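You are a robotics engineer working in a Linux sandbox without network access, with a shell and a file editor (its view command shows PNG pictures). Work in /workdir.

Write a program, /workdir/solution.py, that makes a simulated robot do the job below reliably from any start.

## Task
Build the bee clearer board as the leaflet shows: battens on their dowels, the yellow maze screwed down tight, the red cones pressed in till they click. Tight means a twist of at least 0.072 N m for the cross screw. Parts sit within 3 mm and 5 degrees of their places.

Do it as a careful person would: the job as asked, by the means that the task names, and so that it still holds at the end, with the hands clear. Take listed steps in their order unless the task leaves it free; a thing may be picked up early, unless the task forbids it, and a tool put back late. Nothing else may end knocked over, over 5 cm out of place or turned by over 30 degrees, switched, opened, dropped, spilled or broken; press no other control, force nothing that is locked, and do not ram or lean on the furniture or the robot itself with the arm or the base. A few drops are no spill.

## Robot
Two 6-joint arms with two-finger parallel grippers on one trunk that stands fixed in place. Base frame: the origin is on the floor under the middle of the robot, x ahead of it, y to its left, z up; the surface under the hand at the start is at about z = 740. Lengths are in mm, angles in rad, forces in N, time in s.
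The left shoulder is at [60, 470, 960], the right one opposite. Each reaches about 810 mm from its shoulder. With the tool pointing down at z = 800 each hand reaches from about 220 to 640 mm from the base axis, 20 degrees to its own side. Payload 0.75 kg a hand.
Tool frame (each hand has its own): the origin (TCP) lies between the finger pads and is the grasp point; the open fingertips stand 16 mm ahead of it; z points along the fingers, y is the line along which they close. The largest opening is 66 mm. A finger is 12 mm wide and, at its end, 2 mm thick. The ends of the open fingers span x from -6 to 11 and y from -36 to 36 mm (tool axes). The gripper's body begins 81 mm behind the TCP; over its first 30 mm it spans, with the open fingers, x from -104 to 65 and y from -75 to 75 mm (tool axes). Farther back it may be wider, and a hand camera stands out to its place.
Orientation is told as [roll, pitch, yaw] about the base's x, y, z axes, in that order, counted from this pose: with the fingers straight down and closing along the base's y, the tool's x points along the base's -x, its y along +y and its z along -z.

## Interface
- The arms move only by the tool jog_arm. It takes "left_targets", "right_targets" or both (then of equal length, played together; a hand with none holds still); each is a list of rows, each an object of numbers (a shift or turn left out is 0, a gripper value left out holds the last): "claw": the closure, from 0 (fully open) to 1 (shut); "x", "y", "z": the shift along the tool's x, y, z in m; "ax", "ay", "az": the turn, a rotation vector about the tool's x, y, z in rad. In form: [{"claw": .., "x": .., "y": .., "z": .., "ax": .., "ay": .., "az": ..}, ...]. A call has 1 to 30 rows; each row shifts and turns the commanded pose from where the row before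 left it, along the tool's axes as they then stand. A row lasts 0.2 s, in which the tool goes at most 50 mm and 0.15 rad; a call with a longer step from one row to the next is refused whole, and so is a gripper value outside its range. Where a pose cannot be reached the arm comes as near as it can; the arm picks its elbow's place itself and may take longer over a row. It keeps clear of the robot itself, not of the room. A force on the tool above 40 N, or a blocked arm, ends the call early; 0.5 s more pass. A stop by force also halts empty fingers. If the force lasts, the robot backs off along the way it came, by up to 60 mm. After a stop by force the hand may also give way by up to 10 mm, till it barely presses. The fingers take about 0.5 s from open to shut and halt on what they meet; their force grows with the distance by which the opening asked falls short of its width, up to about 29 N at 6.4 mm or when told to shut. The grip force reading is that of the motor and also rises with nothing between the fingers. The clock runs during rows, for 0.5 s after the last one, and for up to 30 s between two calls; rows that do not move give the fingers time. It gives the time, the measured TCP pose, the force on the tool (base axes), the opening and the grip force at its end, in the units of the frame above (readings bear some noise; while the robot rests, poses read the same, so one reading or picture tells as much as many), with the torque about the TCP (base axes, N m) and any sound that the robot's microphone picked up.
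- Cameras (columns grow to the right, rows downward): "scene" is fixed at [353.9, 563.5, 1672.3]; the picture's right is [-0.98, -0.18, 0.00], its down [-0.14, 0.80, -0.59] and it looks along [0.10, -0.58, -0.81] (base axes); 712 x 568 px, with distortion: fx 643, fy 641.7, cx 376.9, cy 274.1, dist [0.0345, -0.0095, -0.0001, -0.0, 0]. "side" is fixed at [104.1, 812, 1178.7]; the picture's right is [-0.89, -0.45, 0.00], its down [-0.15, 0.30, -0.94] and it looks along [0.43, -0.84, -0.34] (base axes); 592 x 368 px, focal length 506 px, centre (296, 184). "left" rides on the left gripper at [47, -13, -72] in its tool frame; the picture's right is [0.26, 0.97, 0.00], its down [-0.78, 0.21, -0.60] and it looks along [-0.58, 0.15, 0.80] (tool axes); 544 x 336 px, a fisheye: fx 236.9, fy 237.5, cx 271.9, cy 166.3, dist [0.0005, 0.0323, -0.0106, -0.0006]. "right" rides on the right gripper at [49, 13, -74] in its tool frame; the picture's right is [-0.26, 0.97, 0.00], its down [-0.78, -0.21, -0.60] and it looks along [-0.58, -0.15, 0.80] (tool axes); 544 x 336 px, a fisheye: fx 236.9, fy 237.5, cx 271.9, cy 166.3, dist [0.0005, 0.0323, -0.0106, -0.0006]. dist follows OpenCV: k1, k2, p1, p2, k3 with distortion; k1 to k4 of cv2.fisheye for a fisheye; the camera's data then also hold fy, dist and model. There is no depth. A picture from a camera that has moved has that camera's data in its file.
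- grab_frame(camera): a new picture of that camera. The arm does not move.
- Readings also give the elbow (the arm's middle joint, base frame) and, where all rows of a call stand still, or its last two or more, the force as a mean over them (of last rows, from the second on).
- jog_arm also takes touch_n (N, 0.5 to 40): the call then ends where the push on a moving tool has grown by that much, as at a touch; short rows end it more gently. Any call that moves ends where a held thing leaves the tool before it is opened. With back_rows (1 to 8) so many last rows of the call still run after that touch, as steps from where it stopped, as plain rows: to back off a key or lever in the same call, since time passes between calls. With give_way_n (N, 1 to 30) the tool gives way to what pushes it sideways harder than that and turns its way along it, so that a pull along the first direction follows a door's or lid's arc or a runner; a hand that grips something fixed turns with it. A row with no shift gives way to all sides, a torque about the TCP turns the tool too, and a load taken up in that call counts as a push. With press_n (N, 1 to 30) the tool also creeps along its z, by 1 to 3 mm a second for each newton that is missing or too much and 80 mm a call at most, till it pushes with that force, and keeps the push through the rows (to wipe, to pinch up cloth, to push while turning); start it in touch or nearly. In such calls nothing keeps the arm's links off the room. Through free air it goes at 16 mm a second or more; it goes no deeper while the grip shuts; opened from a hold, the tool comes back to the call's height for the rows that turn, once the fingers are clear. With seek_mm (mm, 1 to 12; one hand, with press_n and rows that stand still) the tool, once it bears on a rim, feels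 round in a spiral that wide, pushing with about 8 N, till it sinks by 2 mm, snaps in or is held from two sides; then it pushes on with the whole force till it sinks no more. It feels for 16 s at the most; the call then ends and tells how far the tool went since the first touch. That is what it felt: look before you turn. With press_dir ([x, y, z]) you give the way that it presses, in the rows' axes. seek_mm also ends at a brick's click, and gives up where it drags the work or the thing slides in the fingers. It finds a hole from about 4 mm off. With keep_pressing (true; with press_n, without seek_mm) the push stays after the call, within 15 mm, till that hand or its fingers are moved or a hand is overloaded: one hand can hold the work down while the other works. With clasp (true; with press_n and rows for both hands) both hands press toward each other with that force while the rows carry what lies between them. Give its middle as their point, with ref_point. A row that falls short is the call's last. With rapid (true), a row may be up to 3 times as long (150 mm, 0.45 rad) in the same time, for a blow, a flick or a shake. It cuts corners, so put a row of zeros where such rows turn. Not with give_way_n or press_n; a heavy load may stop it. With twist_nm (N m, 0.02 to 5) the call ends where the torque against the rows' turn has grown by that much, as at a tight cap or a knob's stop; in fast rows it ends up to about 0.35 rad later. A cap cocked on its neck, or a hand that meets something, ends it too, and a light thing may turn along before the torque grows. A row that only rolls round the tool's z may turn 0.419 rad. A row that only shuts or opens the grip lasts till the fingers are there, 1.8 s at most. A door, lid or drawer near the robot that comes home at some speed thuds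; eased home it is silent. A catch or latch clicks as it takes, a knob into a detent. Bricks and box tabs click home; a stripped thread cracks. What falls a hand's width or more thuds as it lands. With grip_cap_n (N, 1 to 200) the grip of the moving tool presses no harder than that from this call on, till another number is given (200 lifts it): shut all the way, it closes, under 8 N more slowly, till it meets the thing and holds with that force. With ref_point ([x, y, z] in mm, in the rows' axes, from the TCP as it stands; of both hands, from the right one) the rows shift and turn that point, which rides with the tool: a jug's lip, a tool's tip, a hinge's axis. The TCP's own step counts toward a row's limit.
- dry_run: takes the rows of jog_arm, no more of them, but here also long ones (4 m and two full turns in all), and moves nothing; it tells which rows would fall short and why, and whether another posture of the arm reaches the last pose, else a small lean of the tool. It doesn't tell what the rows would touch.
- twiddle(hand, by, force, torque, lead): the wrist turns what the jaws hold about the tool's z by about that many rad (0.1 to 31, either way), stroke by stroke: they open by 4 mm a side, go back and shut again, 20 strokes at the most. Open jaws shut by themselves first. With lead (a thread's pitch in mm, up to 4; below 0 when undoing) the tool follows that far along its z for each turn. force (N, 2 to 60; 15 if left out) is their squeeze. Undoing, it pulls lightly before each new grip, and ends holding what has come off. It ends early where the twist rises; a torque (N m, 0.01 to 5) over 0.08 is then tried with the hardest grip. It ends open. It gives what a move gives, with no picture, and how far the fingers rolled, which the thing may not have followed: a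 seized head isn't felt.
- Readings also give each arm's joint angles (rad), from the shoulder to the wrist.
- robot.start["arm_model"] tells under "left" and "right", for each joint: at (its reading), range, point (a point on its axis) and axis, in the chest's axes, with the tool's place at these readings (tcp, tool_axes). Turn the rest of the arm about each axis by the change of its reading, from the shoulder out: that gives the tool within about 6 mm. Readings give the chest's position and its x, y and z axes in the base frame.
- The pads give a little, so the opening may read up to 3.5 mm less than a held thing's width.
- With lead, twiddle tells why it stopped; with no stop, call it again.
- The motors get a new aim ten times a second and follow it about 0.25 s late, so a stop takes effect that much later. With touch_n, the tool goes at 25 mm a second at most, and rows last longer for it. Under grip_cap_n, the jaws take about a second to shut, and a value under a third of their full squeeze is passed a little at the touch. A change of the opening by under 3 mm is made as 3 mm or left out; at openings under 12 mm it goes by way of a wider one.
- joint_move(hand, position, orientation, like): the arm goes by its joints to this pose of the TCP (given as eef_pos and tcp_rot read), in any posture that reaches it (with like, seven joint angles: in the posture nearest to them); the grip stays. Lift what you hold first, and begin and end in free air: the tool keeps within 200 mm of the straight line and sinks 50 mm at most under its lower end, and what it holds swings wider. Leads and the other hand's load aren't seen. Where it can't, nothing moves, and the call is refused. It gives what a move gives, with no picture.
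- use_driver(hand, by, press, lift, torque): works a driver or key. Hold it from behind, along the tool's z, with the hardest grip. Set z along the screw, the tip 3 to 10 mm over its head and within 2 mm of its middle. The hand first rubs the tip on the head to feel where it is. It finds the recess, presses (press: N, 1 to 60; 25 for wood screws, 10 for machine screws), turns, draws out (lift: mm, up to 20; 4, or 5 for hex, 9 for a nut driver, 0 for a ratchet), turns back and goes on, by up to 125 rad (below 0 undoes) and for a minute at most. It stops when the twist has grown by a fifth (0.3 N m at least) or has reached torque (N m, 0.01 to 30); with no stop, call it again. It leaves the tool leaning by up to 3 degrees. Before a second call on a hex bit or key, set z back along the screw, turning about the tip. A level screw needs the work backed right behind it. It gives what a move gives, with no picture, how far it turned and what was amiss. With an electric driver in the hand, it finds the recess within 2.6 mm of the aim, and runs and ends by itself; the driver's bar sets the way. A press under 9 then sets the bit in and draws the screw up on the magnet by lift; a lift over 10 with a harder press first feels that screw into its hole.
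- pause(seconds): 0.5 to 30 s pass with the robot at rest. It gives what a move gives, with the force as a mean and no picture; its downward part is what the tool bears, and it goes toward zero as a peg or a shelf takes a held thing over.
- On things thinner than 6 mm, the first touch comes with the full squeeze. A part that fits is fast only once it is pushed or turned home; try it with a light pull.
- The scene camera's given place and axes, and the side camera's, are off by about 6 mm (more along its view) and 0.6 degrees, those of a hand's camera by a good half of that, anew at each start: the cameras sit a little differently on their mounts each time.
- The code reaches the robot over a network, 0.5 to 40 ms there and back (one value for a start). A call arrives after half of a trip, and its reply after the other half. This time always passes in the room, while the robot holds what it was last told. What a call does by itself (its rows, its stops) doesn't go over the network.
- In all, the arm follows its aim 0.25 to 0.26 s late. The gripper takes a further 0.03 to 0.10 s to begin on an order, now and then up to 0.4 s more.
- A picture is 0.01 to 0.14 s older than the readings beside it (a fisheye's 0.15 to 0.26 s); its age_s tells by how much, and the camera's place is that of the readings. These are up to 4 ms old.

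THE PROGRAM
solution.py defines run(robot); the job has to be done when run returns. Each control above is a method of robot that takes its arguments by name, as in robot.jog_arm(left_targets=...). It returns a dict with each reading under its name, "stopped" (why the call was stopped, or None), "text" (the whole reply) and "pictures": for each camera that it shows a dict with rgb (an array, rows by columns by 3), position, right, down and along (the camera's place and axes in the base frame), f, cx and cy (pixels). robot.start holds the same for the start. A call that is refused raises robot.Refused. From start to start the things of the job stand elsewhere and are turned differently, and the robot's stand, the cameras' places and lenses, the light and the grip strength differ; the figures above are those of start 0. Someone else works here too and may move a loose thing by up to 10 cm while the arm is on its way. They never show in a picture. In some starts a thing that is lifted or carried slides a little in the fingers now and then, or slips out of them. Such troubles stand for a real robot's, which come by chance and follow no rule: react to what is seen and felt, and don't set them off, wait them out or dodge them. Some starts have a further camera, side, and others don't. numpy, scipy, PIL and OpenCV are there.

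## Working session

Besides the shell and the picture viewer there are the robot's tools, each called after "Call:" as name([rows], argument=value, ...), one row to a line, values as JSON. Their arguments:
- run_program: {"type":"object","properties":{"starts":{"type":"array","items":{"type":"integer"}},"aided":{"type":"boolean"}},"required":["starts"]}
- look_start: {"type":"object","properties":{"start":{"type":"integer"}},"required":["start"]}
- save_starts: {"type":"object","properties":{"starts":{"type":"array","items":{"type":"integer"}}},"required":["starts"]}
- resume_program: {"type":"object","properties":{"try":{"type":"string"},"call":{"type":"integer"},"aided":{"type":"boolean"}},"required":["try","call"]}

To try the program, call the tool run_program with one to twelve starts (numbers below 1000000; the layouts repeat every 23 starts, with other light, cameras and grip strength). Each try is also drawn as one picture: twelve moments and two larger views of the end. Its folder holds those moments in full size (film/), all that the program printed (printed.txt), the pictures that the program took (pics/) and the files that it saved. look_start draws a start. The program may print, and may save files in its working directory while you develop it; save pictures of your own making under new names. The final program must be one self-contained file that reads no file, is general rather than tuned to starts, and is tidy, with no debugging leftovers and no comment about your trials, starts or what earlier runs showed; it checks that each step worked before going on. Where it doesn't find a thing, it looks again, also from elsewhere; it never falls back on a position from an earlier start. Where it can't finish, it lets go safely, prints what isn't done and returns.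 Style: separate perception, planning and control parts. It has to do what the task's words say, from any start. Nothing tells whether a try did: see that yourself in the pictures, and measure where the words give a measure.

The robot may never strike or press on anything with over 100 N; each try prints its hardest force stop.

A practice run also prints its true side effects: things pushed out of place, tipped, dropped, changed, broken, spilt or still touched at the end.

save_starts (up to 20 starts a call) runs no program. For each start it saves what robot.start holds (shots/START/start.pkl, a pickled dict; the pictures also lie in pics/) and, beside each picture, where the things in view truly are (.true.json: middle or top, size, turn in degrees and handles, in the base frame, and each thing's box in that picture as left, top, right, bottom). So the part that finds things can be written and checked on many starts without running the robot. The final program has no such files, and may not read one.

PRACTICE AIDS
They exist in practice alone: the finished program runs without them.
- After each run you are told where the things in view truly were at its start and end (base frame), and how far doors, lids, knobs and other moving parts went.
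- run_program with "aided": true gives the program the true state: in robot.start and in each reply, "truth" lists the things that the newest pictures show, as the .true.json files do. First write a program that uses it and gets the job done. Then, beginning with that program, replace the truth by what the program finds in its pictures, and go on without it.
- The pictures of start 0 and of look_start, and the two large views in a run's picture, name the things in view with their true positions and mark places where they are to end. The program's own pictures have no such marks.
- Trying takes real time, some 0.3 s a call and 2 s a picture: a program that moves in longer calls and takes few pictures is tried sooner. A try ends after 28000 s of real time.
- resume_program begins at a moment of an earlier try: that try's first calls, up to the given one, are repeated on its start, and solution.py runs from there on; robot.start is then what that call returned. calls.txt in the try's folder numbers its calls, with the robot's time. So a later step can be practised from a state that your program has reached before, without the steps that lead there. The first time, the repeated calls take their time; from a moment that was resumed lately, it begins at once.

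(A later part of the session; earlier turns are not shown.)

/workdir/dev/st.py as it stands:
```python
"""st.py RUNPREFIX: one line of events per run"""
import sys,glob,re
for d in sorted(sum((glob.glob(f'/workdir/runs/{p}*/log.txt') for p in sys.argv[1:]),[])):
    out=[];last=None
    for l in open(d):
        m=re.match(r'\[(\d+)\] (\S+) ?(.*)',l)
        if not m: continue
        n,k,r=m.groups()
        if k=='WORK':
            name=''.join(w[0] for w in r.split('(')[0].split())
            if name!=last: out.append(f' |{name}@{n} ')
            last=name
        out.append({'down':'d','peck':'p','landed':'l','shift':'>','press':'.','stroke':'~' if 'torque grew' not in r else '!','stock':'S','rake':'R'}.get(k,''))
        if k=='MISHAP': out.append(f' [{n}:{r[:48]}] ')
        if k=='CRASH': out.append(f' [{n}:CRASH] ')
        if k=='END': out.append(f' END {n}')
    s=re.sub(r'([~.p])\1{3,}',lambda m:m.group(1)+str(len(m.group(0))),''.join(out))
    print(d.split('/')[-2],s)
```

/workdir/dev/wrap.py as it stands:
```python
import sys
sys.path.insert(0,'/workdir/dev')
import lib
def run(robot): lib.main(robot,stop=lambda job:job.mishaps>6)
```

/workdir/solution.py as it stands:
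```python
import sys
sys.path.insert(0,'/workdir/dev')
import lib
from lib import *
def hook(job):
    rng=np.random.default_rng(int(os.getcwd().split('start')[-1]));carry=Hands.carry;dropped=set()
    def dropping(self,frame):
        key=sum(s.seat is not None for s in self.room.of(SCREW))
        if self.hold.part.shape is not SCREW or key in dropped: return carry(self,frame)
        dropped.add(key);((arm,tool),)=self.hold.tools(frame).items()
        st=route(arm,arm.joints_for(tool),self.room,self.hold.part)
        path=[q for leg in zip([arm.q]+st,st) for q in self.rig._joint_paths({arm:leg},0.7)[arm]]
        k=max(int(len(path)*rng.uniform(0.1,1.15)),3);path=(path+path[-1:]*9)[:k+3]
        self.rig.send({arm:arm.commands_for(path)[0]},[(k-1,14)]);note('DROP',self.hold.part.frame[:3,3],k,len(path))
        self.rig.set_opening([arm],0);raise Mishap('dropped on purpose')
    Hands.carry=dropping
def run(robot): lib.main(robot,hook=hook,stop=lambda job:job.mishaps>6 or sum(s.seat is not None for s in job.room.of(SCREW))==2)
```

Call:
run_program(starts=[151,184,190,146,173,162,191,180,204,194])

```text
start 151: the program ran to its end; ended at 701 s after 407 calls; force stops 0; side effects: none; picture: runs/079_start151/film.png
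truly, at the start (base frame, mm): clearer board middle [575.0, -118.0, 753.0], turned -89.0 degrees; long batten middle [365.0, -18.0, 749.0], turned -90.0 degrees; short batten middle [553.0, 179.0, 749.0], turned -1.0 degrees; long batten middle [413.0, -89.0, 749.0], turned 89.0 degrees; short batten middle [526.0, 233.0, 749.0], turned 1.0 degrees; escape maze middle [557.0, -454.0, 745.0], turned -8.0 degrees; escape cone middle [684.0, 280.0, 752.0], turned -101.0 degrees; escape cone middle [431.0, 322.0, 752.0], turned 148.0 degrees; escape cone middle [367.0, -512.0, 752.0], turned -47.0 degrees; escape cone middle [400.0, -386.0, 752.0], turned -18.0 degrees; stubby screwdriver middle [495.0, -550.0, 756.0], turned 31.0 degrees
truly, at the end (base frame, mm): clearer board middle [403.0, -103.0, 753.0], turned -90.0 degrees; long batten middle [499.0, -103.0, 758.0], turned -90.0 degrees; short batten middle [404.0, -352.0, 758.0], turned -180.0 degrees; long batten middle [308.0, -103.0, 758.0], turned 90.0 degrees; short batten middle [403.0, 147.0, 758.0], turned 0.0 degrees; escape maze middle [403.0, -103.0, 754.0], turned 90.0 degrees; escape cone middle [684.0, 280.0, 752.0], turned -101.0 degrees; escape cone middle [431.0, 322.0, 752.0], turned 148.0 degrees; escape cone middle [367.0, -512.0, 752.0], turned -47.0 degrees; escape cone middle [390.0, -423.0, 752.0], turned -2.0 degrees; cross screw middle [404.0, -173.0, 758.0], turned -11.0 degrees; cross screw middle [403.0, -33.0, 758.0], turned 106.0 degrees; scrap tray middle [545.0, 450.0, 751.0], turned -90.0 degrees; leaflet middle [811.0, -121.0, 873.0], turned -90.0 degrees
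Mishap: dropped on purpose.
Mishap: dropped on purpose.
stopped

start 184: the program ran to its end; ended at 1239 s after 654 calls; force stops 0; side effects: none; picture: runs/079_start184/film.png
truly, at the start (base frame, mm): clearer board middle [553.0, -136.0, 753.0], turned -91.0 degrees; long batten middle [347.0, -143.0, 749.0], turned -86.0 degrees; short batten middle [579.0, 189.0, 749.0], turned -12.0 degrees; long batten middle [403.0, -122.0, 749.0], turned -91.0 degrees; short batten middle [655.0, 297.0, 749.0], turned -173.0 degrees; escape maze middle [557.0, -447.0, 745.0], turned -1.0 degrees; escape cone middle [334.0, 197.0, 752.0], turned 156.0 degrees; escape cone middle [452.0, 293.0, 752.0], turned 133.0 degrees; escape cone middle [408.0, -451.0, 752.0], turned -42.0 degrees; escape cone middle [350.0, -531.0, 752.0], turned -74.0 degrees; stubby screwdriver middle [524.0, -548.0, 756.0], turned 31.0 degrees
truly, at the end (base frame, mm): clearer board middle [402.0, -110.0, 753.0], turned -90.0 degrees; long batten middle [498.0, -110.0, 758.0], turned -90.0 degrees; short batten middle [401.0, 139.0, 758.0], turned 0.0 degrees; long batten middle [307.0, -111.0, 758.0], turned -90.0 degrees; short batten middle [404.0, -360.0, 758.0], turned 0.0 degrees; escape maze middle [402.0, -110.0, 754.0], turned 90.0 degrees; escape cone middle [334.0, 197.0, 752.0], turned 156.0 degrees; escape cone middle [452.0, 293.0, 752.0], turned 133.0 degrees; escape cone middle [408.0, -451.0, 752.0], turned -42.0 degrees; escape cone middle [350.0, -531.0, 752.0], turned -74.0 degrees; cross screw middle [648.0, -458.0, 750.0], turned -90.0 degrees; cross screw middle [403.0, -180.0, 758.0], turned -106.0 degrees; stubby screwdriver middle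 [524.0, -548.0, 756.0], turned 31.0 degrees; wing nut middle [476.0, 635.0, 862.0], turned -30.0 degrees; scrap tray middle [545.0, 450.0, 751.0], turned -90.0 degrees; roof board middle [505.0, 685.0, 845.0], turned -30.0 degrees
Mishap: dropped on purpose.
Mishap: no screw is to be found.
Mishap: no screw is to be found.
Mishap: no screw is to be found.
Mishap: no screw is to be found.
Mishap: no screw is to be found.
Mishap: no screw is to be found.
stopped

start 190: the program ran to its end; ended at 1425 s after 747 calls; force stops 0; side effects: none; picture: runs/079_start190/film.png
truly, at the start (base frame, mm): clearer board middle [543.0, -186.0, 753.0], turned -94.0 degrees; long batten middle [264.0, -266.0, 749.0], turned -90.0 degrees; short batten middle [551.0, 134.0, 749.0], turned 6.0 degrees; long batten middle [336.0, -134.0, 749.0], turned -88.0 degrees; short batten middle [478.0, 244.0, 749.0], turned 143.0 degrees; escape maze middle [449.0, -516.0, 745.0], turned 3.0 degrees; escape cone middle [301.0, 307.0, 752.0], turned 61.0 degrees; escape cone middle [317.0, 180.0, 752.0], turned -146.0 degrees; escape cone middle [325.0, -496.0, 752.0], turned -9.0 degrees; escape cone middle [285.0, -607.0, 752.0], turned -106.0 degrees; stubby screwdriver middle [471.0, -590.0, 756.0], turned -1.0 degrees
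truly, at the end (base frame, mm): clearer board middle [383.0, -126.0, 753.0], turned -90.0 degrees; long batten middle [478.0, -126.0, 758.0], turned -90.0 degrees; short batten middle [383.0, -375.0, 758.0], turned -180.0 degrees; long batten middle [288.0, -126.0, 758.0], turned -90.0 degrees; short batten middle [383.0, 124.0, 758.0], turned -180.0 degrees; escape maze middle [383.0, -126.0, 754.0], turned 90.0 degrees; escape cone middle [301.0, 307.0, 752.0], turned 61.0 degrees; escape cone middle [317.0, 180.0, 752.0], turned -146.0 degrees; escape cone middle [325.0, -496.0, 752.0], turned -9.0 degrees; escape cone middle [288.0, -608.0, 752.0], turned -65.0 degrees; cross screw middle [383.0, -196.0, 758.0], turned -61.0 degrees; cross screw middle [622.0, -551.0, 762.0], turned -91.0 degrees; wing nut middle [426.0, 585.0, 862.0], turned -30.0 degrees; stubby screwdriver middle [471.0, -590.0, 756.0], turned -1.0 degrees; scrap tray middle [495.0, 400.0, 751.0], turned -90.0 degrees; roof board middle [455.0, 635.0, 845.0], turned -30.0 degrees
Mishap: dropped on purpose.
Mishap: dropped on purpose.
Mishap: no screw is to be found.
Mishap: no screw is to be found.
Mishap: no screw is to be found.
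Mishap: no screw is to be found.
Mishap: no screw is to be found.
stopped

start 146: the program ran to its end; ended at 1379 s after 740 calls; force stops 0; side effects: none; picture: runs/079_start146/film.png
truly, at the start (base frame, mm): clearer board middle [602.0, -91.0, 753.0], turned -87.0 degrees; long batten middle [395.0, -59.0, 749.0], turned -92.0 degrees; short batten middle [639.0, 233.0, 749.0], turned -1.0 degrees; long batten middle [447.0, -34.0, 749.0], turned -90.0 degrees; short batten middle [607.0, 273.0, 749.0], turned 0.0 degrees; escape maze middle [562.0, -416.0, 745.0], turned -3.0 degrees; escape cone middle [574.0, 334.0, 752.0], turned 128.0 degrees; escape cone middle [463.0, 347.0, 752.0], turned 142.0 degrees; escape cone middle [518.0, -549.0, 752.0], turned 170.0 degrees; escape cone middle [407.0, -518.0, 752.0], turned -115.0 degrees; stubby screwdriver middle [580.0, -490.0, 756.0], turned 0.0 degrees
truly, at the end (base frame, mm): clearer board middle [432.0, -23.0, 753.0], turned -91.0 degrees; long batten middle [527.0, -24.0, 758.0], turned -91.0 degrees; short batten middle [435.0, 227.0, 758.0], turned -1.0 degrees; long batten middle [337.0, -21.0, 758.0], turned -91.0 degrees; short batten middle [429.0, -272.0, 758.0], turned 179.0 degrees; escape maze middle [432.0, -22.0, 754.0], turned -91.0 degrees; escape cone middle [574.0, 334.0, 752.0], turned 128.0 degrees; escape cone middle [461.0, 344.0, 752.0], turned -178.0 degrees; escape cone middle [518.0, -549.0, 752.0], turned 170.0 degrees; escape cone middle [407.0, -518.0, 752.0], turned -115.0 degrees; cross screw middle [423.0, -49.0, 762.0], turned -166.0 degrees; cross screw middle [431.0, -93.0, 758.0], turned -130.0 degrees; wing nut middle [526.0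, 685.0, 862.0], turned -30.0 degrees; scrap tray middle [595.0, 500.0, 751.0], turned -90.0 degrees; stubby screwdriver middle [580.0, -490.0, 756.0], turned 0.0 degrees; roof board middle [555.0, 735.0, 845.0], turned -30.0 degrees
Mishap: dropped on purpose.
Mishap: no screw is to be found.
Mishap: no screw is to be found.
Mishap: no screw is to be found.
Mishap: no screw is to be found.
Mishap: no screw is to be found.
Mishap: no screw is to be found.
stopped

start 173: the program ran to its end; ended at 1305 s after 673 calls; force stops 0; side effects: none; picture: runs/079_start173/film.png
truly, at the start (base frame, mm): clearer board middle [548.0, -142.0, 753.0], turned -93.0 degrees; long batten middle [345.0, -77.0, 749.0], turned -87.0 degrees; short batten middle [609.0, 326.0, 749.0], turned 6.0 degrees; long batten middle [400.0, -135.0, 749.0], turned -90.0 degrees; short batten middle [507.0, 151.0, 749.0], turned -179.0 degrees; escape maze middle [540.0, -455.0, 745.0], turned 0.0 degrees; escape cone middle [471.0, 258.0, 752.0], turned 78.0 degrees; escape cone middle [358.0, 387.0, 752.0], turned 170.0 degrees; escape cone middle [457.0, -557.0, 752.0], turned -79.0 degrees; escape cone middle [352.0, -490.0, 752.0], turned -88.0 degrees
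truly, at the end (base frame, mm): clearer board middle [406.0, -98.0, 753.0], turned -90.0 degrees; long batten middle [501.0, -97.0, 758.0], turned -90.0 degrees; short batten middle [408.0, -348.0, 758.0], turned -180.0 degrees; long batten middle [311.0, -99.0, 758.0], turned -90.0 degrees; short batten middle [404.0, 152.0, 758.0], turned -180.0 degrees; escape maze middle [406.0, -98.0, 754.0], turned 91.0 degrees; escape cone middle [471.0, 258.0, 752.0], turned 78.0 degrees; escape cone middle [358.0, 387.0, 752.0], turned 170.0 degrees; escape cone middle [457.0, -557.0, 752.0], turned -79.0 degrees; escape cone middle [352.0, -490.0, 752.0], turned -88.0 degrees; cross screw middle [649.0, -461.0, 750.0], turned -164.0 degrees; stubby screwdriver middle [631.0, -558.0, 756.0], turned 11.0 degrees; wing nut middle [476.0, 635.0, 862.0], turned -30.0 degrees; leaflet middle [835.0, -263.0, 873.0], turned -87.0 degrees; scrap tray middle [545.0, 450.0, 751.0], turned -90.0 degrees; roof board middle [505.0, 685.0, 845.0], turned -30.0 degrees
Mishap: dropped on purpose.
Mishap: no screw is to be found.
Mishap: no screw is to be found.
Mishap: no screw is to be found.
Mishap: no screw is to be found.
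Mishap: no screw is to be found.
Mishap: no screw is to be found.
stopped

start 162: the program ran to its end; ended at 1376 s after 712 calls; force stops 0; side effects: none; picture: runs/079_start162/film.png
truly, at the start (base frame, mm): clearer board middle [529.0, -199.0, 753.0], turned -90.0 degrees; long batten middle [285.0, -198.0, 749.0], turned -89.0 degrees; short batten middle [518.0, 97.0, 749.0], turned -3.0 degrees; long batten middle [363.0, -132.0, 749.0], turned -92.0 degrees; short batten middle [394.0, 252.0, 749.0], turned 13.0 degrees; escape maze middle [490.0, -505.0, 745.0], turned 0.0 degrees; escape cone middle [407.0, 174.0, 752.0], turned -38.0 degrees; escape cone middle [284.0, 114.0, 752.0], turned 133.0 degrees; escape cone middle [288.0, -565.0, 752.0], turned -94.0 degrees; escape cone middle [355.0, -526.0, 752.0], turned -176.0 degrees; stubby screwdriver middle [492.0, -575.0, 756.0], turned -4.0 degrees
truly, at the end (base frame, mm): clearer board middle [391.0, -116.0, 753.0], turned -91.0 degrees; long batten middle [486.0, -117.0, 758.0], turned -91.0 degrees; short batten middle [388.0, -365.0, 758.0], turned -1.0 degrees; long batten middle [296.0, -115.0, 758.0], turned -91.0 degrees; short batten middle [393.0, 134.0, 758.0], turned -1.0 degrees; escape maze middle [391.0, -116.0, 754.0], turned 89.0 degrees; escape cone middle [407.0, 174.0, 752.0], turned -38.0 degrees; escape cone middle [528.0, 233.0, 752.0], turned -164.0 degrees; escape cone middle [288.0, -565.0, 752.0], turned -94.0 degrees; escape cone middle [355.0, -526.0, 752.0], turned -176.0 degrees; cross screw middle [638.0, -502.0, 749.0], turned -108.0 degrees; cross screw middle [390.0, -186.0, 758.0], turned -137.0 degrees; stubby screwdriver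 middle [492.0, -575.0, 756.0], turned -4.0 degrees; scrap tray middle [495.0, 400.0, 751.0], turned -90.0 degrees; leaflet middle [754.0, -163.0, 873.0], turned -89.0 degrees
Mishap: dropped on purpose.
Mishap: no screw is to be found.
Mishap: no screw is to be found.
Mishap: no screw is to be found.
Mishap: no screw is to be found.
Mishap: no screw is to be found.
Mishap: no screw is to be found.
stopped

start 191: the program ran to its end; ended at 1325 s after 727 calls; force stops 0; side effects: none; picture: runs/079_start191/film.png
truly, at the start (base frame, mm): clearer board middle [606.0, -136.0, 753.0], turned -93.0 degrees; long batten middle [330.0, -155.0, 749.0], turned -89.0 degrees; short batten middle [557.0, 170.0, 749.0], turned 0.0 degrees; long batten middle [411.0, -126.0, 749.0], turned -98.0 degrees; short batten middle [593.0, 234.0, 749.0], turned 11.0 degrees; escape maze middle [488.0, -468.0, 745.0], turned -17.0 degrees; escape cone middle [525.0, 324.0, 752.0], turned -15.0 degrees; escape cone middle [387.0, 300.0, 752.0], turned -170.0 degrees; escape cone middle [363.0, -470.0, 752.0], turned 119.0 degrees; escape cone middle [379.0, -594.0, 752.0], turned 52.0 degrees; stubby screwdriver middle [547.0, -559.0, 756.0], turned 6.0 degrees
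truly, at the end (base frame, mm): clearer board middle [393.0, -122.0, 753.0], turned -90.0 degrees; long batten middle [488.0, -122.0, 758.0], turned -90.0 degrees; short batten middle [393.0, 128.0, 758.0], turned 0.0 degrees; long batten middle [298.0, -122.0, 758.0], turned -90.0 degrees; short batten middle [394.0, -372.0, 758.0], turned -180.0 degrees; escape maze middle [393.0, -122.0, 754.0], turned 90.0 degrees; escape cone middle [525.0, 324.0, 752.0], turned -15.0 degrees; escape cone middle [387.0, 300.0, 752.0], turned -170.0 degrees; escape cone middle [363.0, -470.0, 752.0], turned 119.0 degrees; escape cone middle [379.0, -594.0, 752.0], turned 52.0 degrees; cross screw middle [405.0, -161.0, 762.0], turned 169.0 degrees; cross screw middle [393.0, -192.0, 758.0], turned -142.0 degrees; wing nut middle [476.0, 635.0, 862.0], turned -30.0 degrees; scrap tray middle [545.0, 450.0, 751.0], turned -90.0 degrees; roof board middle [505.0, 685.0, 845.0], turned -30.0 degrees; nest board middle [505.0, 685.0, 829.0], turned -30.0 degrees
Mishap: dropped on purpose.
Mishap: no screw is to be found.
Mishap: no screw is to be found.
Mishap: no screw is to be found.
Mishap: no screw is to be found.
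Mishap: no screw is to be found.
Mishap: no screw is to be found.
stopped

start 180: the program ran to its end; ended at 1329 s after 757 calls; force stops 0; side effects: none; picture: runs/079_start180/film.png
truly, at the start (base frame, mm): clearer board middle [557.0, -132.0, 753.0], turned -96.0 degrees; long batten middle [333.0, -101.0, 749.0], turned -88.0 degrees; short batten middle [566.0, 177.0, 749.0], turned -5.0 degrees; long batten middle [383.0, -176.0, 749.0], turned -89.0 degrees; short batten middle [706.0, 252.0, 749.0], turned -168.0 degrees; escape maze middle [544.0, -447.0, 745.0], turned -178.0 degrees; escape cone middle [396.0, 320.0, 752.0], turned 156.0 degrees; escape cone middle [356.0, 204.0, 752.0], turned -42.0 degrees; escape cone middle [546.0, -586.0, 752.0], turned 139.0 degrees; escape cone middle [371.0, -556.0, 752.0], turned -160.0 degrees; stubby screwdriver middle [517.0, -531.0, 756.0], turned 0.0 degrees
truly, at the end (base frame, mm): clearer board middle [405.0, -105.0, 753.0], turned -90.0 degrees; long batten middle [500.0, -105.0, 758.0], turned -90.0 degrees; short batten middle [407.0, 145.0, 758.0], turned 0.0 degrees; long batten middle [310.0, -104.0, 758.0], turned -90.0 degrees; short batten middle [404.0, -354.0, 758.0], turned 0.0 degrees; escape maze middle [406.0, -105.0, 754.0], turned -90.0 degrees; escape cone middle [396.0, 320.0, 752.0], turned 156.0 degrees; escape cone middle [356.0, 204.0, 752.0], turned -42.0 degrees; escape cone middle [546.0, -586.0, 752.0], turned 139.0 degrees; escape cone middle [371.0, -556.0, 752.0], turned -160.0 degrees; cross screw middle [501.0, -193.0, 770.0], turned -18.0 degrees; cross screw middle [405.0, -175.0, 758.0], turned -1.0 degrees; scrap tray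 middle [545.0, 450.0, 751.0], turned -90.0 degrees; stubby screwdriver middle [517.0, -531.0, 756.0], turned 0.0 degrees; leaflet middle [858.0, -203.0, 873.0], turned -94.0 degrees
Mishap: the maze is not seen where it was.
Mishap: dropped on purpose.
Mishap: no screw is to be found.
Mishap: no screw is to be found.
Mishap: no screw is to be found.
Mishap: no screw is to be found.
Mishap: no screw is to be found.
stopped

start 204: the program ran to its end; ended at 950 s after 571 calls; force stops 0; side effects: none; picture: runs/079_start204/film.png
truly, at the start (base frame, mm): clearer board middle [636.0, -79.0, 753.0], turned -92.0 degrees; long batten middle [391.0, -107.0, 749.0], turned -87.0 degrees; short batten middle [614.0, 237.0, 749.0], turned 7.0 degrees; long batten middle [458.0, 31.0, 749.0], turned -90.0 degrees; short batten middle [630.0, 374.0, 749.0], turned 20.0 degrees; escape maze middle [601.0, -420.0, 745.0], turned 1.0 degrees; escape cone middle [395.0, 263.0, 752.0], turned 74.0 degrees; escape cone middle [439.0, 425.0, 752.0], turned -96.0 degrees; escape cone middle [431.0, -439.0, 752.0], turned -31.0 degrees; escape cone middle [435.0, -526.0, 752.0], turned -97.0 degrees; cross screw middle [717.0, -408.0, 754.0], turned -90.0 degrees; cross screw middle [717.0, -452.0, 754.0], turned -90.0 degrees; stubby screwdriver middle [633.0, -493.0, 756.0], turned -1.0 degrees
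truly, at the end (base frame, mm): clearer board middle [436.0, -34.0, 753.0], turned -90.0 degrees; long batten middle [531.0, -34.0, 758.0], turned -90.0 degrees; short batten middle [437.0, 216.0, 758.0], turned 0.0 degrees; long batten middle [341.0, -34.0, 758.0], turned -90.0 degrees; short batten middle [436.0, -284.0, 758.0], turned 180.0 degrees; escape maze middle [436.0, -35.0, 754.0], turned 89.0 degrees; escape cone middle [395.0, 305.0, 766.0], turned -91.0 degrees; escape cone middle [439.0, 425.0, 752.0], turned -96.0 degrees; escape cone middle [431.0, -439.0, 752.0], turned -31.0 degrees; escape cone middle [435.0, -526.0, 752.0], turned -97.0 degrees; cross screw middle [436.0, -104.0, 758.0], turned 134.0 degrees; cross screw middle [437.0, 36.0, 758.0], turned 160.0 degrees; stubby screwdriver middle [633.0, -493.0, 756.0], turned -1.0 degrees; leaflet middle [881.0, 40.0, 873.0], turned -84.0 degrees
Mishap: dropped on purpose.
Mishap: dropped on purpose.
stopped

start 194: the program ran to its end; ended at 1731 s after 1098 calls; force stops 0; side effects: none; picture: runs/079_start194/film.png
truly, at the start (base frame, mm): clearer board middle [528.0, -138.0, 753.0], turned -90.0 degrees; long batten middle [305.0, -205.0, 749.0], turned -91.0 degrees; short batten middle [510.0, 170.0, 749.0], turned -8.0 degrees; long batten middle [374.0, -87.0, 749.0], turned -90.0 degrees; short batten middle [492.0, 281.0, 749.0], turned -153.0 degrees; escape maze middle [695.0, -452.0, 745.0], turned -78.0 degrees; escape cone middle [339.0, 261.0, 752.0], turned -65.0 degrees; escape cone middle [314.0, 116.0, 752.0], turned 95.0 degrees; escape cone middle [291.0, -570.0, 752.0], turned 146.0 degrees; escape cone middle [390.0, -564.0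, 752.0], turned -62.0 degrees; stubby screwdriver middle [467.0, -449.0, 756.0], turned 13.0 degrees
truly, at the end (base frame, mm): clearer board middle [391.0, -118.0, 753.0], turned -90.0 degrees; long batten middle [487.0, -118.0, 758.0], turned -90.0 degrees; short batten middle [393.0, 132.0, 758.0], turned 0.0 degrees; long batten middle [296.0, -117.0, 758.0], turned -90.0 degrees; short batten middle [390.0, -367.0, 758.0], turned 0.0 degrees; escape maze middle [391.0, -118.0, 754.0], turned 90.0 degrees; escape cone middle [339.0, 261.0, 752.0], turned -65.0 degrees; escape cone middle [299.0, 183.0, 766.0], turned -92.0 degrees; escape cone middle [291.0, -570.0, 752.0], turned 146.0 degrees; escape cone middle [390.0, -564.0, 752.0], turned -62.0 degrees; cross screw middle [353.0, -232.0, 752.0], turned 118.0 degrees; cross screw middle [391.0, -188.0, 758.0], turned 75.0 degrees; scrap tray middle [495.0, 450.0, 751.0], turned -90.0 degrees; stubby screwdriver middle [467.0, -449.0, 756.0], turned 13.0 degrees
Mishap: the maze is not seen where it was.
Mishap: the maze does not go onto its seat.
Mishap: the maze does not go onto its seat.
Mishap: the maze does not go onto its seat.
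Mishap: dropped on purpose.
Mishap: no screw is to be found.
Mishap: dropped on purpose.
stopped
```

```bash
cd /workdir && cp dev/wrap.py solution.py && python dev/st.py 079 && wc -l src/*
```

```text
079_start146 S |nlb@46 pd>> |flb@128 pd |lsb@163 l |rsb@194 >l |m@239 pd |rs@266  [279:dropped on purpose] Spdd [374:no screw is to be found] S [442:no screw is to be found] S [511:no screw is to be found] S [599:no screw is to be found] S [668:no screw is to be found] S [737:no screw is to be found]  END 740
079_start151 S |nlb@46 pd>> |flb@126 pd |lsb@161 l |rsb@193 >l |m@234 pd |rs@256  [266:dropped on purpose] Spdd |ls@322  [331:dropped on purpose] S>pdd END 407
079_start162 S |nlb@46 pd>>> |flb@138 pd |lsb@173 l |rsb@202 >l |m@251 pdpd |rs@282  [291:dropped on purpose] Spdd [375:no screw is to be found] S [438:no screw is to be found] S [501:no screw is to be found] S [583:no screw is to be found] S [646:no screw is to be found] S [709:no screw is to be found]  END 712
079_start173 S |nlb@46 pd>> |flb@126 pd |lsb@158 l |rsb@187 >l |m@232 pdpd |rs@269  [280:dropped on purpose] Spdd [357:no screw is to be found] S [415:no screw is to be found] S [474:no screw is to be found] S [552:no screw is to be found] S [611:no screw is to be found] S [670:no screw is to be found]  END 673
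079_start180 S |nlb@46 pd> |flb@113 pd |lsb@144 l |rsb@174 >l |m@222  [224:the maze is not seen where it was] Spdpd |rs@290  [299:dropped on purpose] Spddpddpddppdd [435:no screw is to be found] S [510:no screw is to be found] S [604:no screw is to be found] S [679:no screw is to be found] S [754:no screw is to be found]  END 757
079_start184 S |nlb@46 pd> |flb@114 pd |lsb@145 l |rsb@175 >l |m@220 pdpd |rs@252  [264:dropped on purpose] Spdd [346:no screw is to be found] S [403:no screw is to be found] S [460:no screw is to be found] S [537:no screw is to be found] S [594:no screw is to be found] S [651:no screw is to be found]  END 654
079_start190 S |nlb@47 pd>> |flb@128 pd |lsb@161 l |rsb@190 >l |m@233 pd |rs@259  [274:dropped on purpose] Spdd |ls@341  [349:dropped on purpose] SS [439:no screw is to be found] S [504:no screw is to be found] S [588:no screw is to be found] S [653:no screw is to be found] SS [744:no screw is to be found]  END 747
079_start191 S |nlb@50 pd> |flb@114 pd |lsb@151 l |rsb@181 >l |m@223 pd |rs@250  [261:dropped on purpose] Sppdd [361:no screw is to be found] S [429:no screw is to be found] S [498:no screw is to be found] S [586:no screw is to be found] S [655:no screw is to be found] S [724:no screw is to be found]  END 727
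079_start194 S |nlb@46 pd>> |flb@133 pd |lsb@168 l |rsb@197 >l |m@241 R [243:the maze is not seen where it was] SRSpdpdpdpdpdpdpdpdpdpdpdpd [424:the maze does not go onto its seat] Spdpdpdpdpdpdpdpdpdpdpdpd [591:the maze does not go onto its seat] Spdpdpdpdpdpdpdpdpdpdpdpd [757:the maze does not go onto its seat] Spdpdpdpdpdpdpdpdpdpdpd |rs@939  [948:dropped on purpose] Spdd [1047:no screw is to be found] S |ls@1085 > [1095:dropped on purpose]  END 1098
079_start204 S |nlb@46 pd>>> |flb@143 pdpdpdpd |lsb@217 l |rsb@252 >l |m@297 pdpdpd |rs@342  [352:dropped on purpose] Spdd |ls@444  [457:dropped on purpose] S>p4dd END 571
    19 src/00_head.py
   210 src/10_geometry.py
   373 src/20_shapes.py
   184 src/30_fit.py
   123 src/35_calib.py
   262 src/40_find.py
   475 src/50_plan.py
   226 src/60_control.py
   134 src/65_sight.py
   327 src/70_hands.py
   152 src/75_screws.py
   198 src/80_survey.py
   207 src/90_job.py
  2890 total
```

```bash
cd /workdir && ls runs/079_start194 && grep -v "^CK" runs/079_start194/log.txt | cut -c1-200 | head -150
```

```text
calls.txt
ck
film
film.png
log.pkl
log.txt
pics
printed.txt
solution.py
v
[0] CK t=0 cpu=1 wall=0
[1] travel 1 (0.8 -0.7 0.8 3.2 -6.3 2.2)
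[2] travel 1 (-1.5 -1.1 0.2 -7.2 4.1 -0.8)
[3] mount (48.6 -14.6 -76.2) 0.98
[4] travel 1 (-2.0 -0.3 -1.0 -19.2 5.9 -0.6)
[5] travel 1 (-2.2 0.0 -4.9 -13.8 9.0 -3.2)
[6] mount (50.0 9.3 -69.6) 1.00
[7] travel 1 (0.4 0.5 3.2 10.7 -11.1 1.0)
[8] find board #1 1.00 202 w0.99 (-3.1 -2.6 -12.7 5.9 0.8 -17.7)
[9] travel 1 (0.3 -1.3 -1.5 11.5 0.2 5.8)
[10] board #2 1.00 102 w0.99 (-5.1 -18.4 -0.8 5.1 -11.3 -24.3)
[11] travel 1 (0.3 -0.4 -3.2 5.8 0.0 2.6)
[12] board #3 1.00 162 w0.99 (4.2 0.1 0.3 2.1 -7.5 -0.3)
[13] travel 1 (-0.8 -0.6 1.2 -1.5 -3.4 -1.4)
[14] board #4 1.00 188 w0.99 (-0.3 0.9 -1.5 3.3 4.2 1.5)
[15] travel 1 (-2.7 -0.4 -1.8 -0.1 11.4 -0.3)
[16] board #5 1.00 205 w0.99 (-1.1 1.4 -0.5 1.5 1.8 1.0)
[17] travel 1 (2.4 -0.6 -0.8 -3.1 -6.9 0.9)
[18] board #6 0.99 113 w0.97 (-0.4 -0.4 0.1 -2.7 1.9 1.8)
[19] travel 1 (0.5 0.1 3.2 -10.3 -10.4 2.0)
[20] board #7 1.00 142 w0.98 (-0.6 0.5 0.3 -0.7 -1.7 -0.0)
[21] travel 1 (0.1 -2.9 3.5 -15.8 -11.9 -3.0)
[22] board #8 1.00 92 w0.98 (1.3 -0.2 2.3 -1.0 -2.3 0.3)
[23] travel 1 (-2.4 2.8 -2.3 5.6 20.3 1.9)
[24] board #9 1.00 44 w0.98 (0.0 -0.0 0.2 -0.1 -0.5 -0.1)
[25] travel 1 (-0.5 -0.7 -8.7 7.3 16.7 6.5)
[26] board #10 1.00 52 w0.96 (-0.1 0.1 -0.2 0.4 0.7 0.6)
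[27] travel 1 (1.5 -1.4 2.6 -12.2 -10.5 -7.9)
[28] travel 1 (-2.2 1.3 -2.2 -5.1 8.5 -1.8)
[29] board #11 1.00 166 w0.99 (2.7 -9.0 -6.6 -11.9 20.7 -25.3)
[30] travel 1 (0.9 0.8 -1.7 -6.5 2.3 -0.1)
[31] board #12 0.99 196 w0.97 (0.6 0.7 0.8 -1.9 3.1 -0.8)
[32] travel 1 (0.1 -1.5 -0.6 4.0 2.4 3.3)
[33] board #13 1.00 244 w0.99 (0.1 0.6 -0.5 -1.0 -0.3 0.3)
[34] travel 1 (0.2 -1.0 -0.6 1.0 5.3 -1.6)
[35] board #14 1.00 174 w0.99 (0.2 0.6 0.5 0.1 1.4 -0.9)
[36] travel 1 (5.3 1.8 3.1 0.7 -11.8 -1.4)
[37] board #15 0.98 204 w0.95 (0.5 -0.9 -0.5 -2.9 0.2 -1.4)
[38] travel 1 (-0.6 -2.3 0.7 -0.4 -12.2 1.8)
[39] board #16 0.97 144 w0.92 (-0.7 -1.3 -0.6 -1.3 -1.2 0.2)
[40] travel 1 (-0.4 1.5 -4.6 15.6 5.4 1.5)
[41] board #17 1.00 8 w0.00 (-0.9 0.2 -0.7 -0.6 1.2 0.8)
[41] board #18 1.00 8 w0.00 (-1.4 0.0 -0.1 -0.1 0.2 4.3)
[42] travel 1 (-0.7 2.8 -1.2 -1.4 5.2 1.9)
[43] board #19 1.00 53 w0.97 (-0.8 -0.4 -0.4 -1.4 -0.8 3.2)
[43] board #20 1.00 53 w0.97 (-0.8 -0.4 -0.4 -1.4 -0.9 3.2)
[44] travel 1 (-0.4 -0.7 0.5 2.7 5.7 0.3)
[45] board #21 1.00 68 w0.99 (-1.6 -0.1 -0.5 -1.0 0.5 0.9)
[46] travel 1 (0.3 -0.2 4.4 -5.2 -17.1 -3.7)
[46] find long batten 0.65 (374.0 -85.0) 0.98
[46] find long batten 0.64 (308.0 -205.0) 0.99
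[46] find short batten 0.60 (494.0 284.0) 0.99
[46] find short batten 0.52 (515.0 173.0) 1.00
[46] find maze 0.51 (695.0 -448.0) 0.97
[46] find cone 0.47 (389.0 -556.0) 0.97
[46] find cone 0.44 (341.0 272.0) 0.99
[46] find cone 0.38 (302.0 -583.0) 0.96
[46] find cone 0.38 (308.0 107.0) 0.98
[46] find screw block 0.59 (434.0 512.0) 0.00
[46] find screw block 0.57 (620.0 -475.0) 0.99
[46] stock #22 245.00 -607.00 board (528.3 -134.4) long  (375.0 -84.2) long  (306.2 -203.9) short (490.0 283.3) short (509.9 172.6) maze (698.0 -447.3) cone (380.6 -550.3) cone (343.4 280.2) cone (303
[46] CK t=68 cpu=15 wall=113
[46] WORK near long batten (375.0 -84.2 740.4)
[46] fit left right 0.04 9.99 10.01
[47] travel 1 (-1.0 0.7 -1.8 1.7 6.8 3.1)
[48] travel 1 (1.6 -2.8 -1.5 -9.8 2.0 4.7)
[49] long batten #23 1.00 158 w0.97 (2.1 -1.6 -0.7 -0.1 -2.3 -0.8)
[50] long batten #24 1.00 155 w0.97 (-0.9 2.6 1.2 3.1 -0.6 3.1)
[54] reached (-0.1 -0.6 -0.0 -8.1 -0.7 -7.9) (1.0 -0.0 0.4 -2.7 -2.8 -2.1)
[55] shut 19.00 19.00 33.30 33.00
[60] long batten #25 0.96 97 w0.94 (0.1 -1.1 0.6 1.2 -11.3 0.3)
[60] board #26 0.99 136 w0.97 (2.9 -0.4 0.6 -0.6 -0.9 -0.4)
[61] long batten #27 0.95 125 w0.93 (-0.7 0.3 -0.3 -2.0 -1.3 3.4)
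[61] board #28 1.00 131 w0.99 (-0.6 1.6 -0.2 -0.3 1.2 2.0)
[63] long batten #29 0.99 100 w0.98 (-0.6 -0.0 -0.5 2.1 -3.6 -2.9)
[63] board #30 1.00 148 w0.99 (-0.1 -0.2 -0.1 0.6 0.5 0.0)
[64] long batten #31 0.92 121 w0.78 (0.1 0.0 -0.3 -1.3 -2.5 -0.4)
[64] board #32 0.99 129 w0.97 (0.3 -0.1 -0.1 0.3 0.9 -0.7)
[71] peck (0.1 -0.5 0.0) (-0.5 -0.1 0.0) (-0.3 0.1 -0.9) (-0.9 0.3 -1.7)
[72] down (-0.4 0.3 10.0) (-0.4 1.0 9.7) (-1.4 1.0 2.1) (0.7 0.7 2.1)
[73] home (-0.0 -0.1 0.2) (0.4 0.3 -0.0) (-0.4 0.6 7.3) (-5.0 -2.3 5.4)
[76] travel 1 (-0.5 -1.2 -0.7 3.8 -4.1 -2.7)
[77] travel 1 (-0.6 0.3 0.8 -0.1 -3.7 0.0)
[78] board #33 1.00 101 w0.99 (-0.1 0.2 0.3 -1.5 0.3 0.8)
[78] long batten #34 1.00 57 w0.94 (0.1 0.1 -0.1 -1.0 -1.4 -0.2)
[78] sits long batten (0.0)
[79] travel 1 (-1.5 -2.3 0.1 -18.6 -1.7 2.8)
[80] travel 1 (-0.9 0.4 -3.0 0.5 6.3 -0.1)
[81] board #35 0.97 111 w0.95 (0.5 0.1 -0.0 -0.3 -1.4 -0.9)
[81] long batten #36 0.94 57 w0.74 (0.0 0.1 -0.1 0.5 -0.2 0.4)
[81] sits long batten (0.1)
[82] CK t=133 cpu=17 wall=187
[82] place (390.0 -116.0) 3.05
[82] shift cone left 2.73 (298.7 186.7 749.4) 16.00
[83] travel 1 (-1.2 -2.3 2.3 -0.3 -0.4 0.2)
[84] travel 1 (-2.9 -1.0 -0.9 1.5 0.7 -18.4)
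[85] cone #37 0.99 90 w0.96 (0.6 -0.4 1.1 15.3 -9.1 -12.7)
[91] reached (0.6 -0.3 -0.1 -4.1 -1.4 -2.4)
[92] shut 27.60 17.50
[95] travel 3 (1.6 -1.4 -0.4 -0.7 -9.8 3.4)
[96] cone #38 1.00 69 w0.98 (-0.2 0.0 1.1 4.7 6.5 0.1)
[98] put (-0.2 0.3 1.7 1.3 -1.0 -0.2)
[100] CK t=170 cpu=20 wall=227
[100] place (390.0 -116.0) 1.55
[100] shift long batten left right 2.55 (475.1 -134.7 749.0) 0.00
[101] travel 3 (1.1 2.3 0.5 6.8 -1.9 -5.0)
[102] travel 1 (2.5 1.1 -0.2 0.8 -4.0 4.1)
[103] long batten #39 1.00 159 w0.97 (1.5 0.0 1.1 -1.9 0.9 -0.8)
[104] long batten #40 1.00 158 w0.85 (-0.1 0.7 1.5 1.6 -0.1 1.9)
[108] reached (-0.3 0.6 -0.9 3.0 3.1 1.6) (-1.0 -0.3 0.0 -0.8 4.1 -0.6)
[109] shut 19.00 19.00 33.20 32.80
[114] long batten #41 0.99 102 w0.98 (-0.3 0.2 -0.6 2.5 -12.9 -1.6)
[115] long batten #42 1.00 104 w0.00 (0.0 0.1 -1.0 -1.2 -1.7 0.8)
[117] put (-1.3 -0.3 1.8 -6.8 5.0 5.0)
[119] CK t=203 cpu=26 wall=269
[119] place (390.0 -116.0) 1.55
[120] travel 1 (3.1 0.6 0.7 -4.8 -4.0 6.0)
[121] travel 1 (-0.1 0.6 2.1 3.0 -7.0 -1.9)
[122] board #43 0.97 192 w0.95 (-1.1 -0.4 0.3 0.0 0.1 -2.7)
[123] board #44 0.97 261 w0.96 (1.2 0.1 0.0 0.5 -0.8 1.4)
[126] reached (-0.0 0.1 -0.7 3.8 1.7 1.0) (-0.1 0.4 -0.9 2.1 1.2 -3.1)
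[127] shut 19.00 19.00 32.90 33.30
[131] board #45 0.98 197 w0.95 (5.0 -0.6 0.5 -0.9 -0.1 0.1)
[132] board #46 0.97 195 w0.96 (0.1 0.8 0.3 -0.3 -0.7 0.3)
[133] CK t=221 cpu=28 wall=297
[133] WORK far long batten (339.6 -116.1 749.0)
[133] fit left right 0.28 10.00 10.00
[134] travel 1 (0.3 1.3 0.0 -2.6 -1.0 0.9)
[135] travel 1 (0.5 0.5 -1.4 2.6 6.7 0.5)
[136] long batten #47 1.00 127 w0.91 (2.8 -0.7 -1.1 2.5 -2.6 12.1)
[137] long batten #48 0.97 82 w0.92 (0.2 1.2 -0.1 -1.3 0.1 -0.4)
[142] reached (0.8 0.1 -0.1 -4.9 -4.5 3.5) (0.0 -0.2 -0.8 -0.7 -4.5 5.7)
[143] shut 19.00 19.00 32.80 33.40
[148] long batten #49 1.00 104 w0.98 (-0.2 0.7 -0.1 2.4 -17.8 -1.7)
[148] board #50 0.76 76 w0.67 (-0.1 -0.1 -0.8 5.2 -2.6 4.9)
[149] long batten #51 0.88 116 w0.75 (0.7 -0.3 0.3 -1.8 -8.6 -2.2)
[149] long batten #52 0.89 118 w0.79 (0.8 -0.4 -1.0 -8.0 -7.1 -2.6)
[149] board #53 0.93 84 w0.88 (0.1 0.2 1.3 0.4 5.2 -0.2)
[151] long batten #54 1.00 104 w0.98 (-0.3 0.0 -0.2 1.5 -4.3 -1.4)
[151] board #55 0.98 96 w0.97 (-0.1 0.3 1.2 -3.6 3.1 -2.1)
[152] long batten #56 0.90 119 w0.72 (0.5 0.0 -0.1 -1.0 -3.7 -2.3)
[152] board #57 0.93 76 w0.89 (-0.2 -0.2 0.9 0.6 4.1 0.3)
[157] peck (-0.1 -0.4 0.0) (-0.4 0.1 0.0) (0.3 -0.3 -0.6) (-0.7 -0.1 -1.6)
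[158] down (-0.6 0.8 9.9) (-0.6 1.0 9.4) (-3.3 1.8 2.0) (0.1 0.5 2.6)
[159] home (0.7 0.0 0.4) (-0.0 0.4 -0.4) (-0.5 -0.5 5.7) (-3.9 -0.7 6.3)
[162] travel 1 (2.0 -1.7 2.7 2.4 -12.4 -2.1)
[163] travel 1 (2.4 0.1 0.9 -6.1 1.8 3.0)
[164] board #58 0.94 162 w0.89 (0.2 0.7 -1.0 1.0 0.5 -0.3)
[164] long batten #59 0.97 60 w0.78 (-0.1 -0.2 -0.1 -0.1 -0.8 0.1)
[164] sits long batten (0.2)
```

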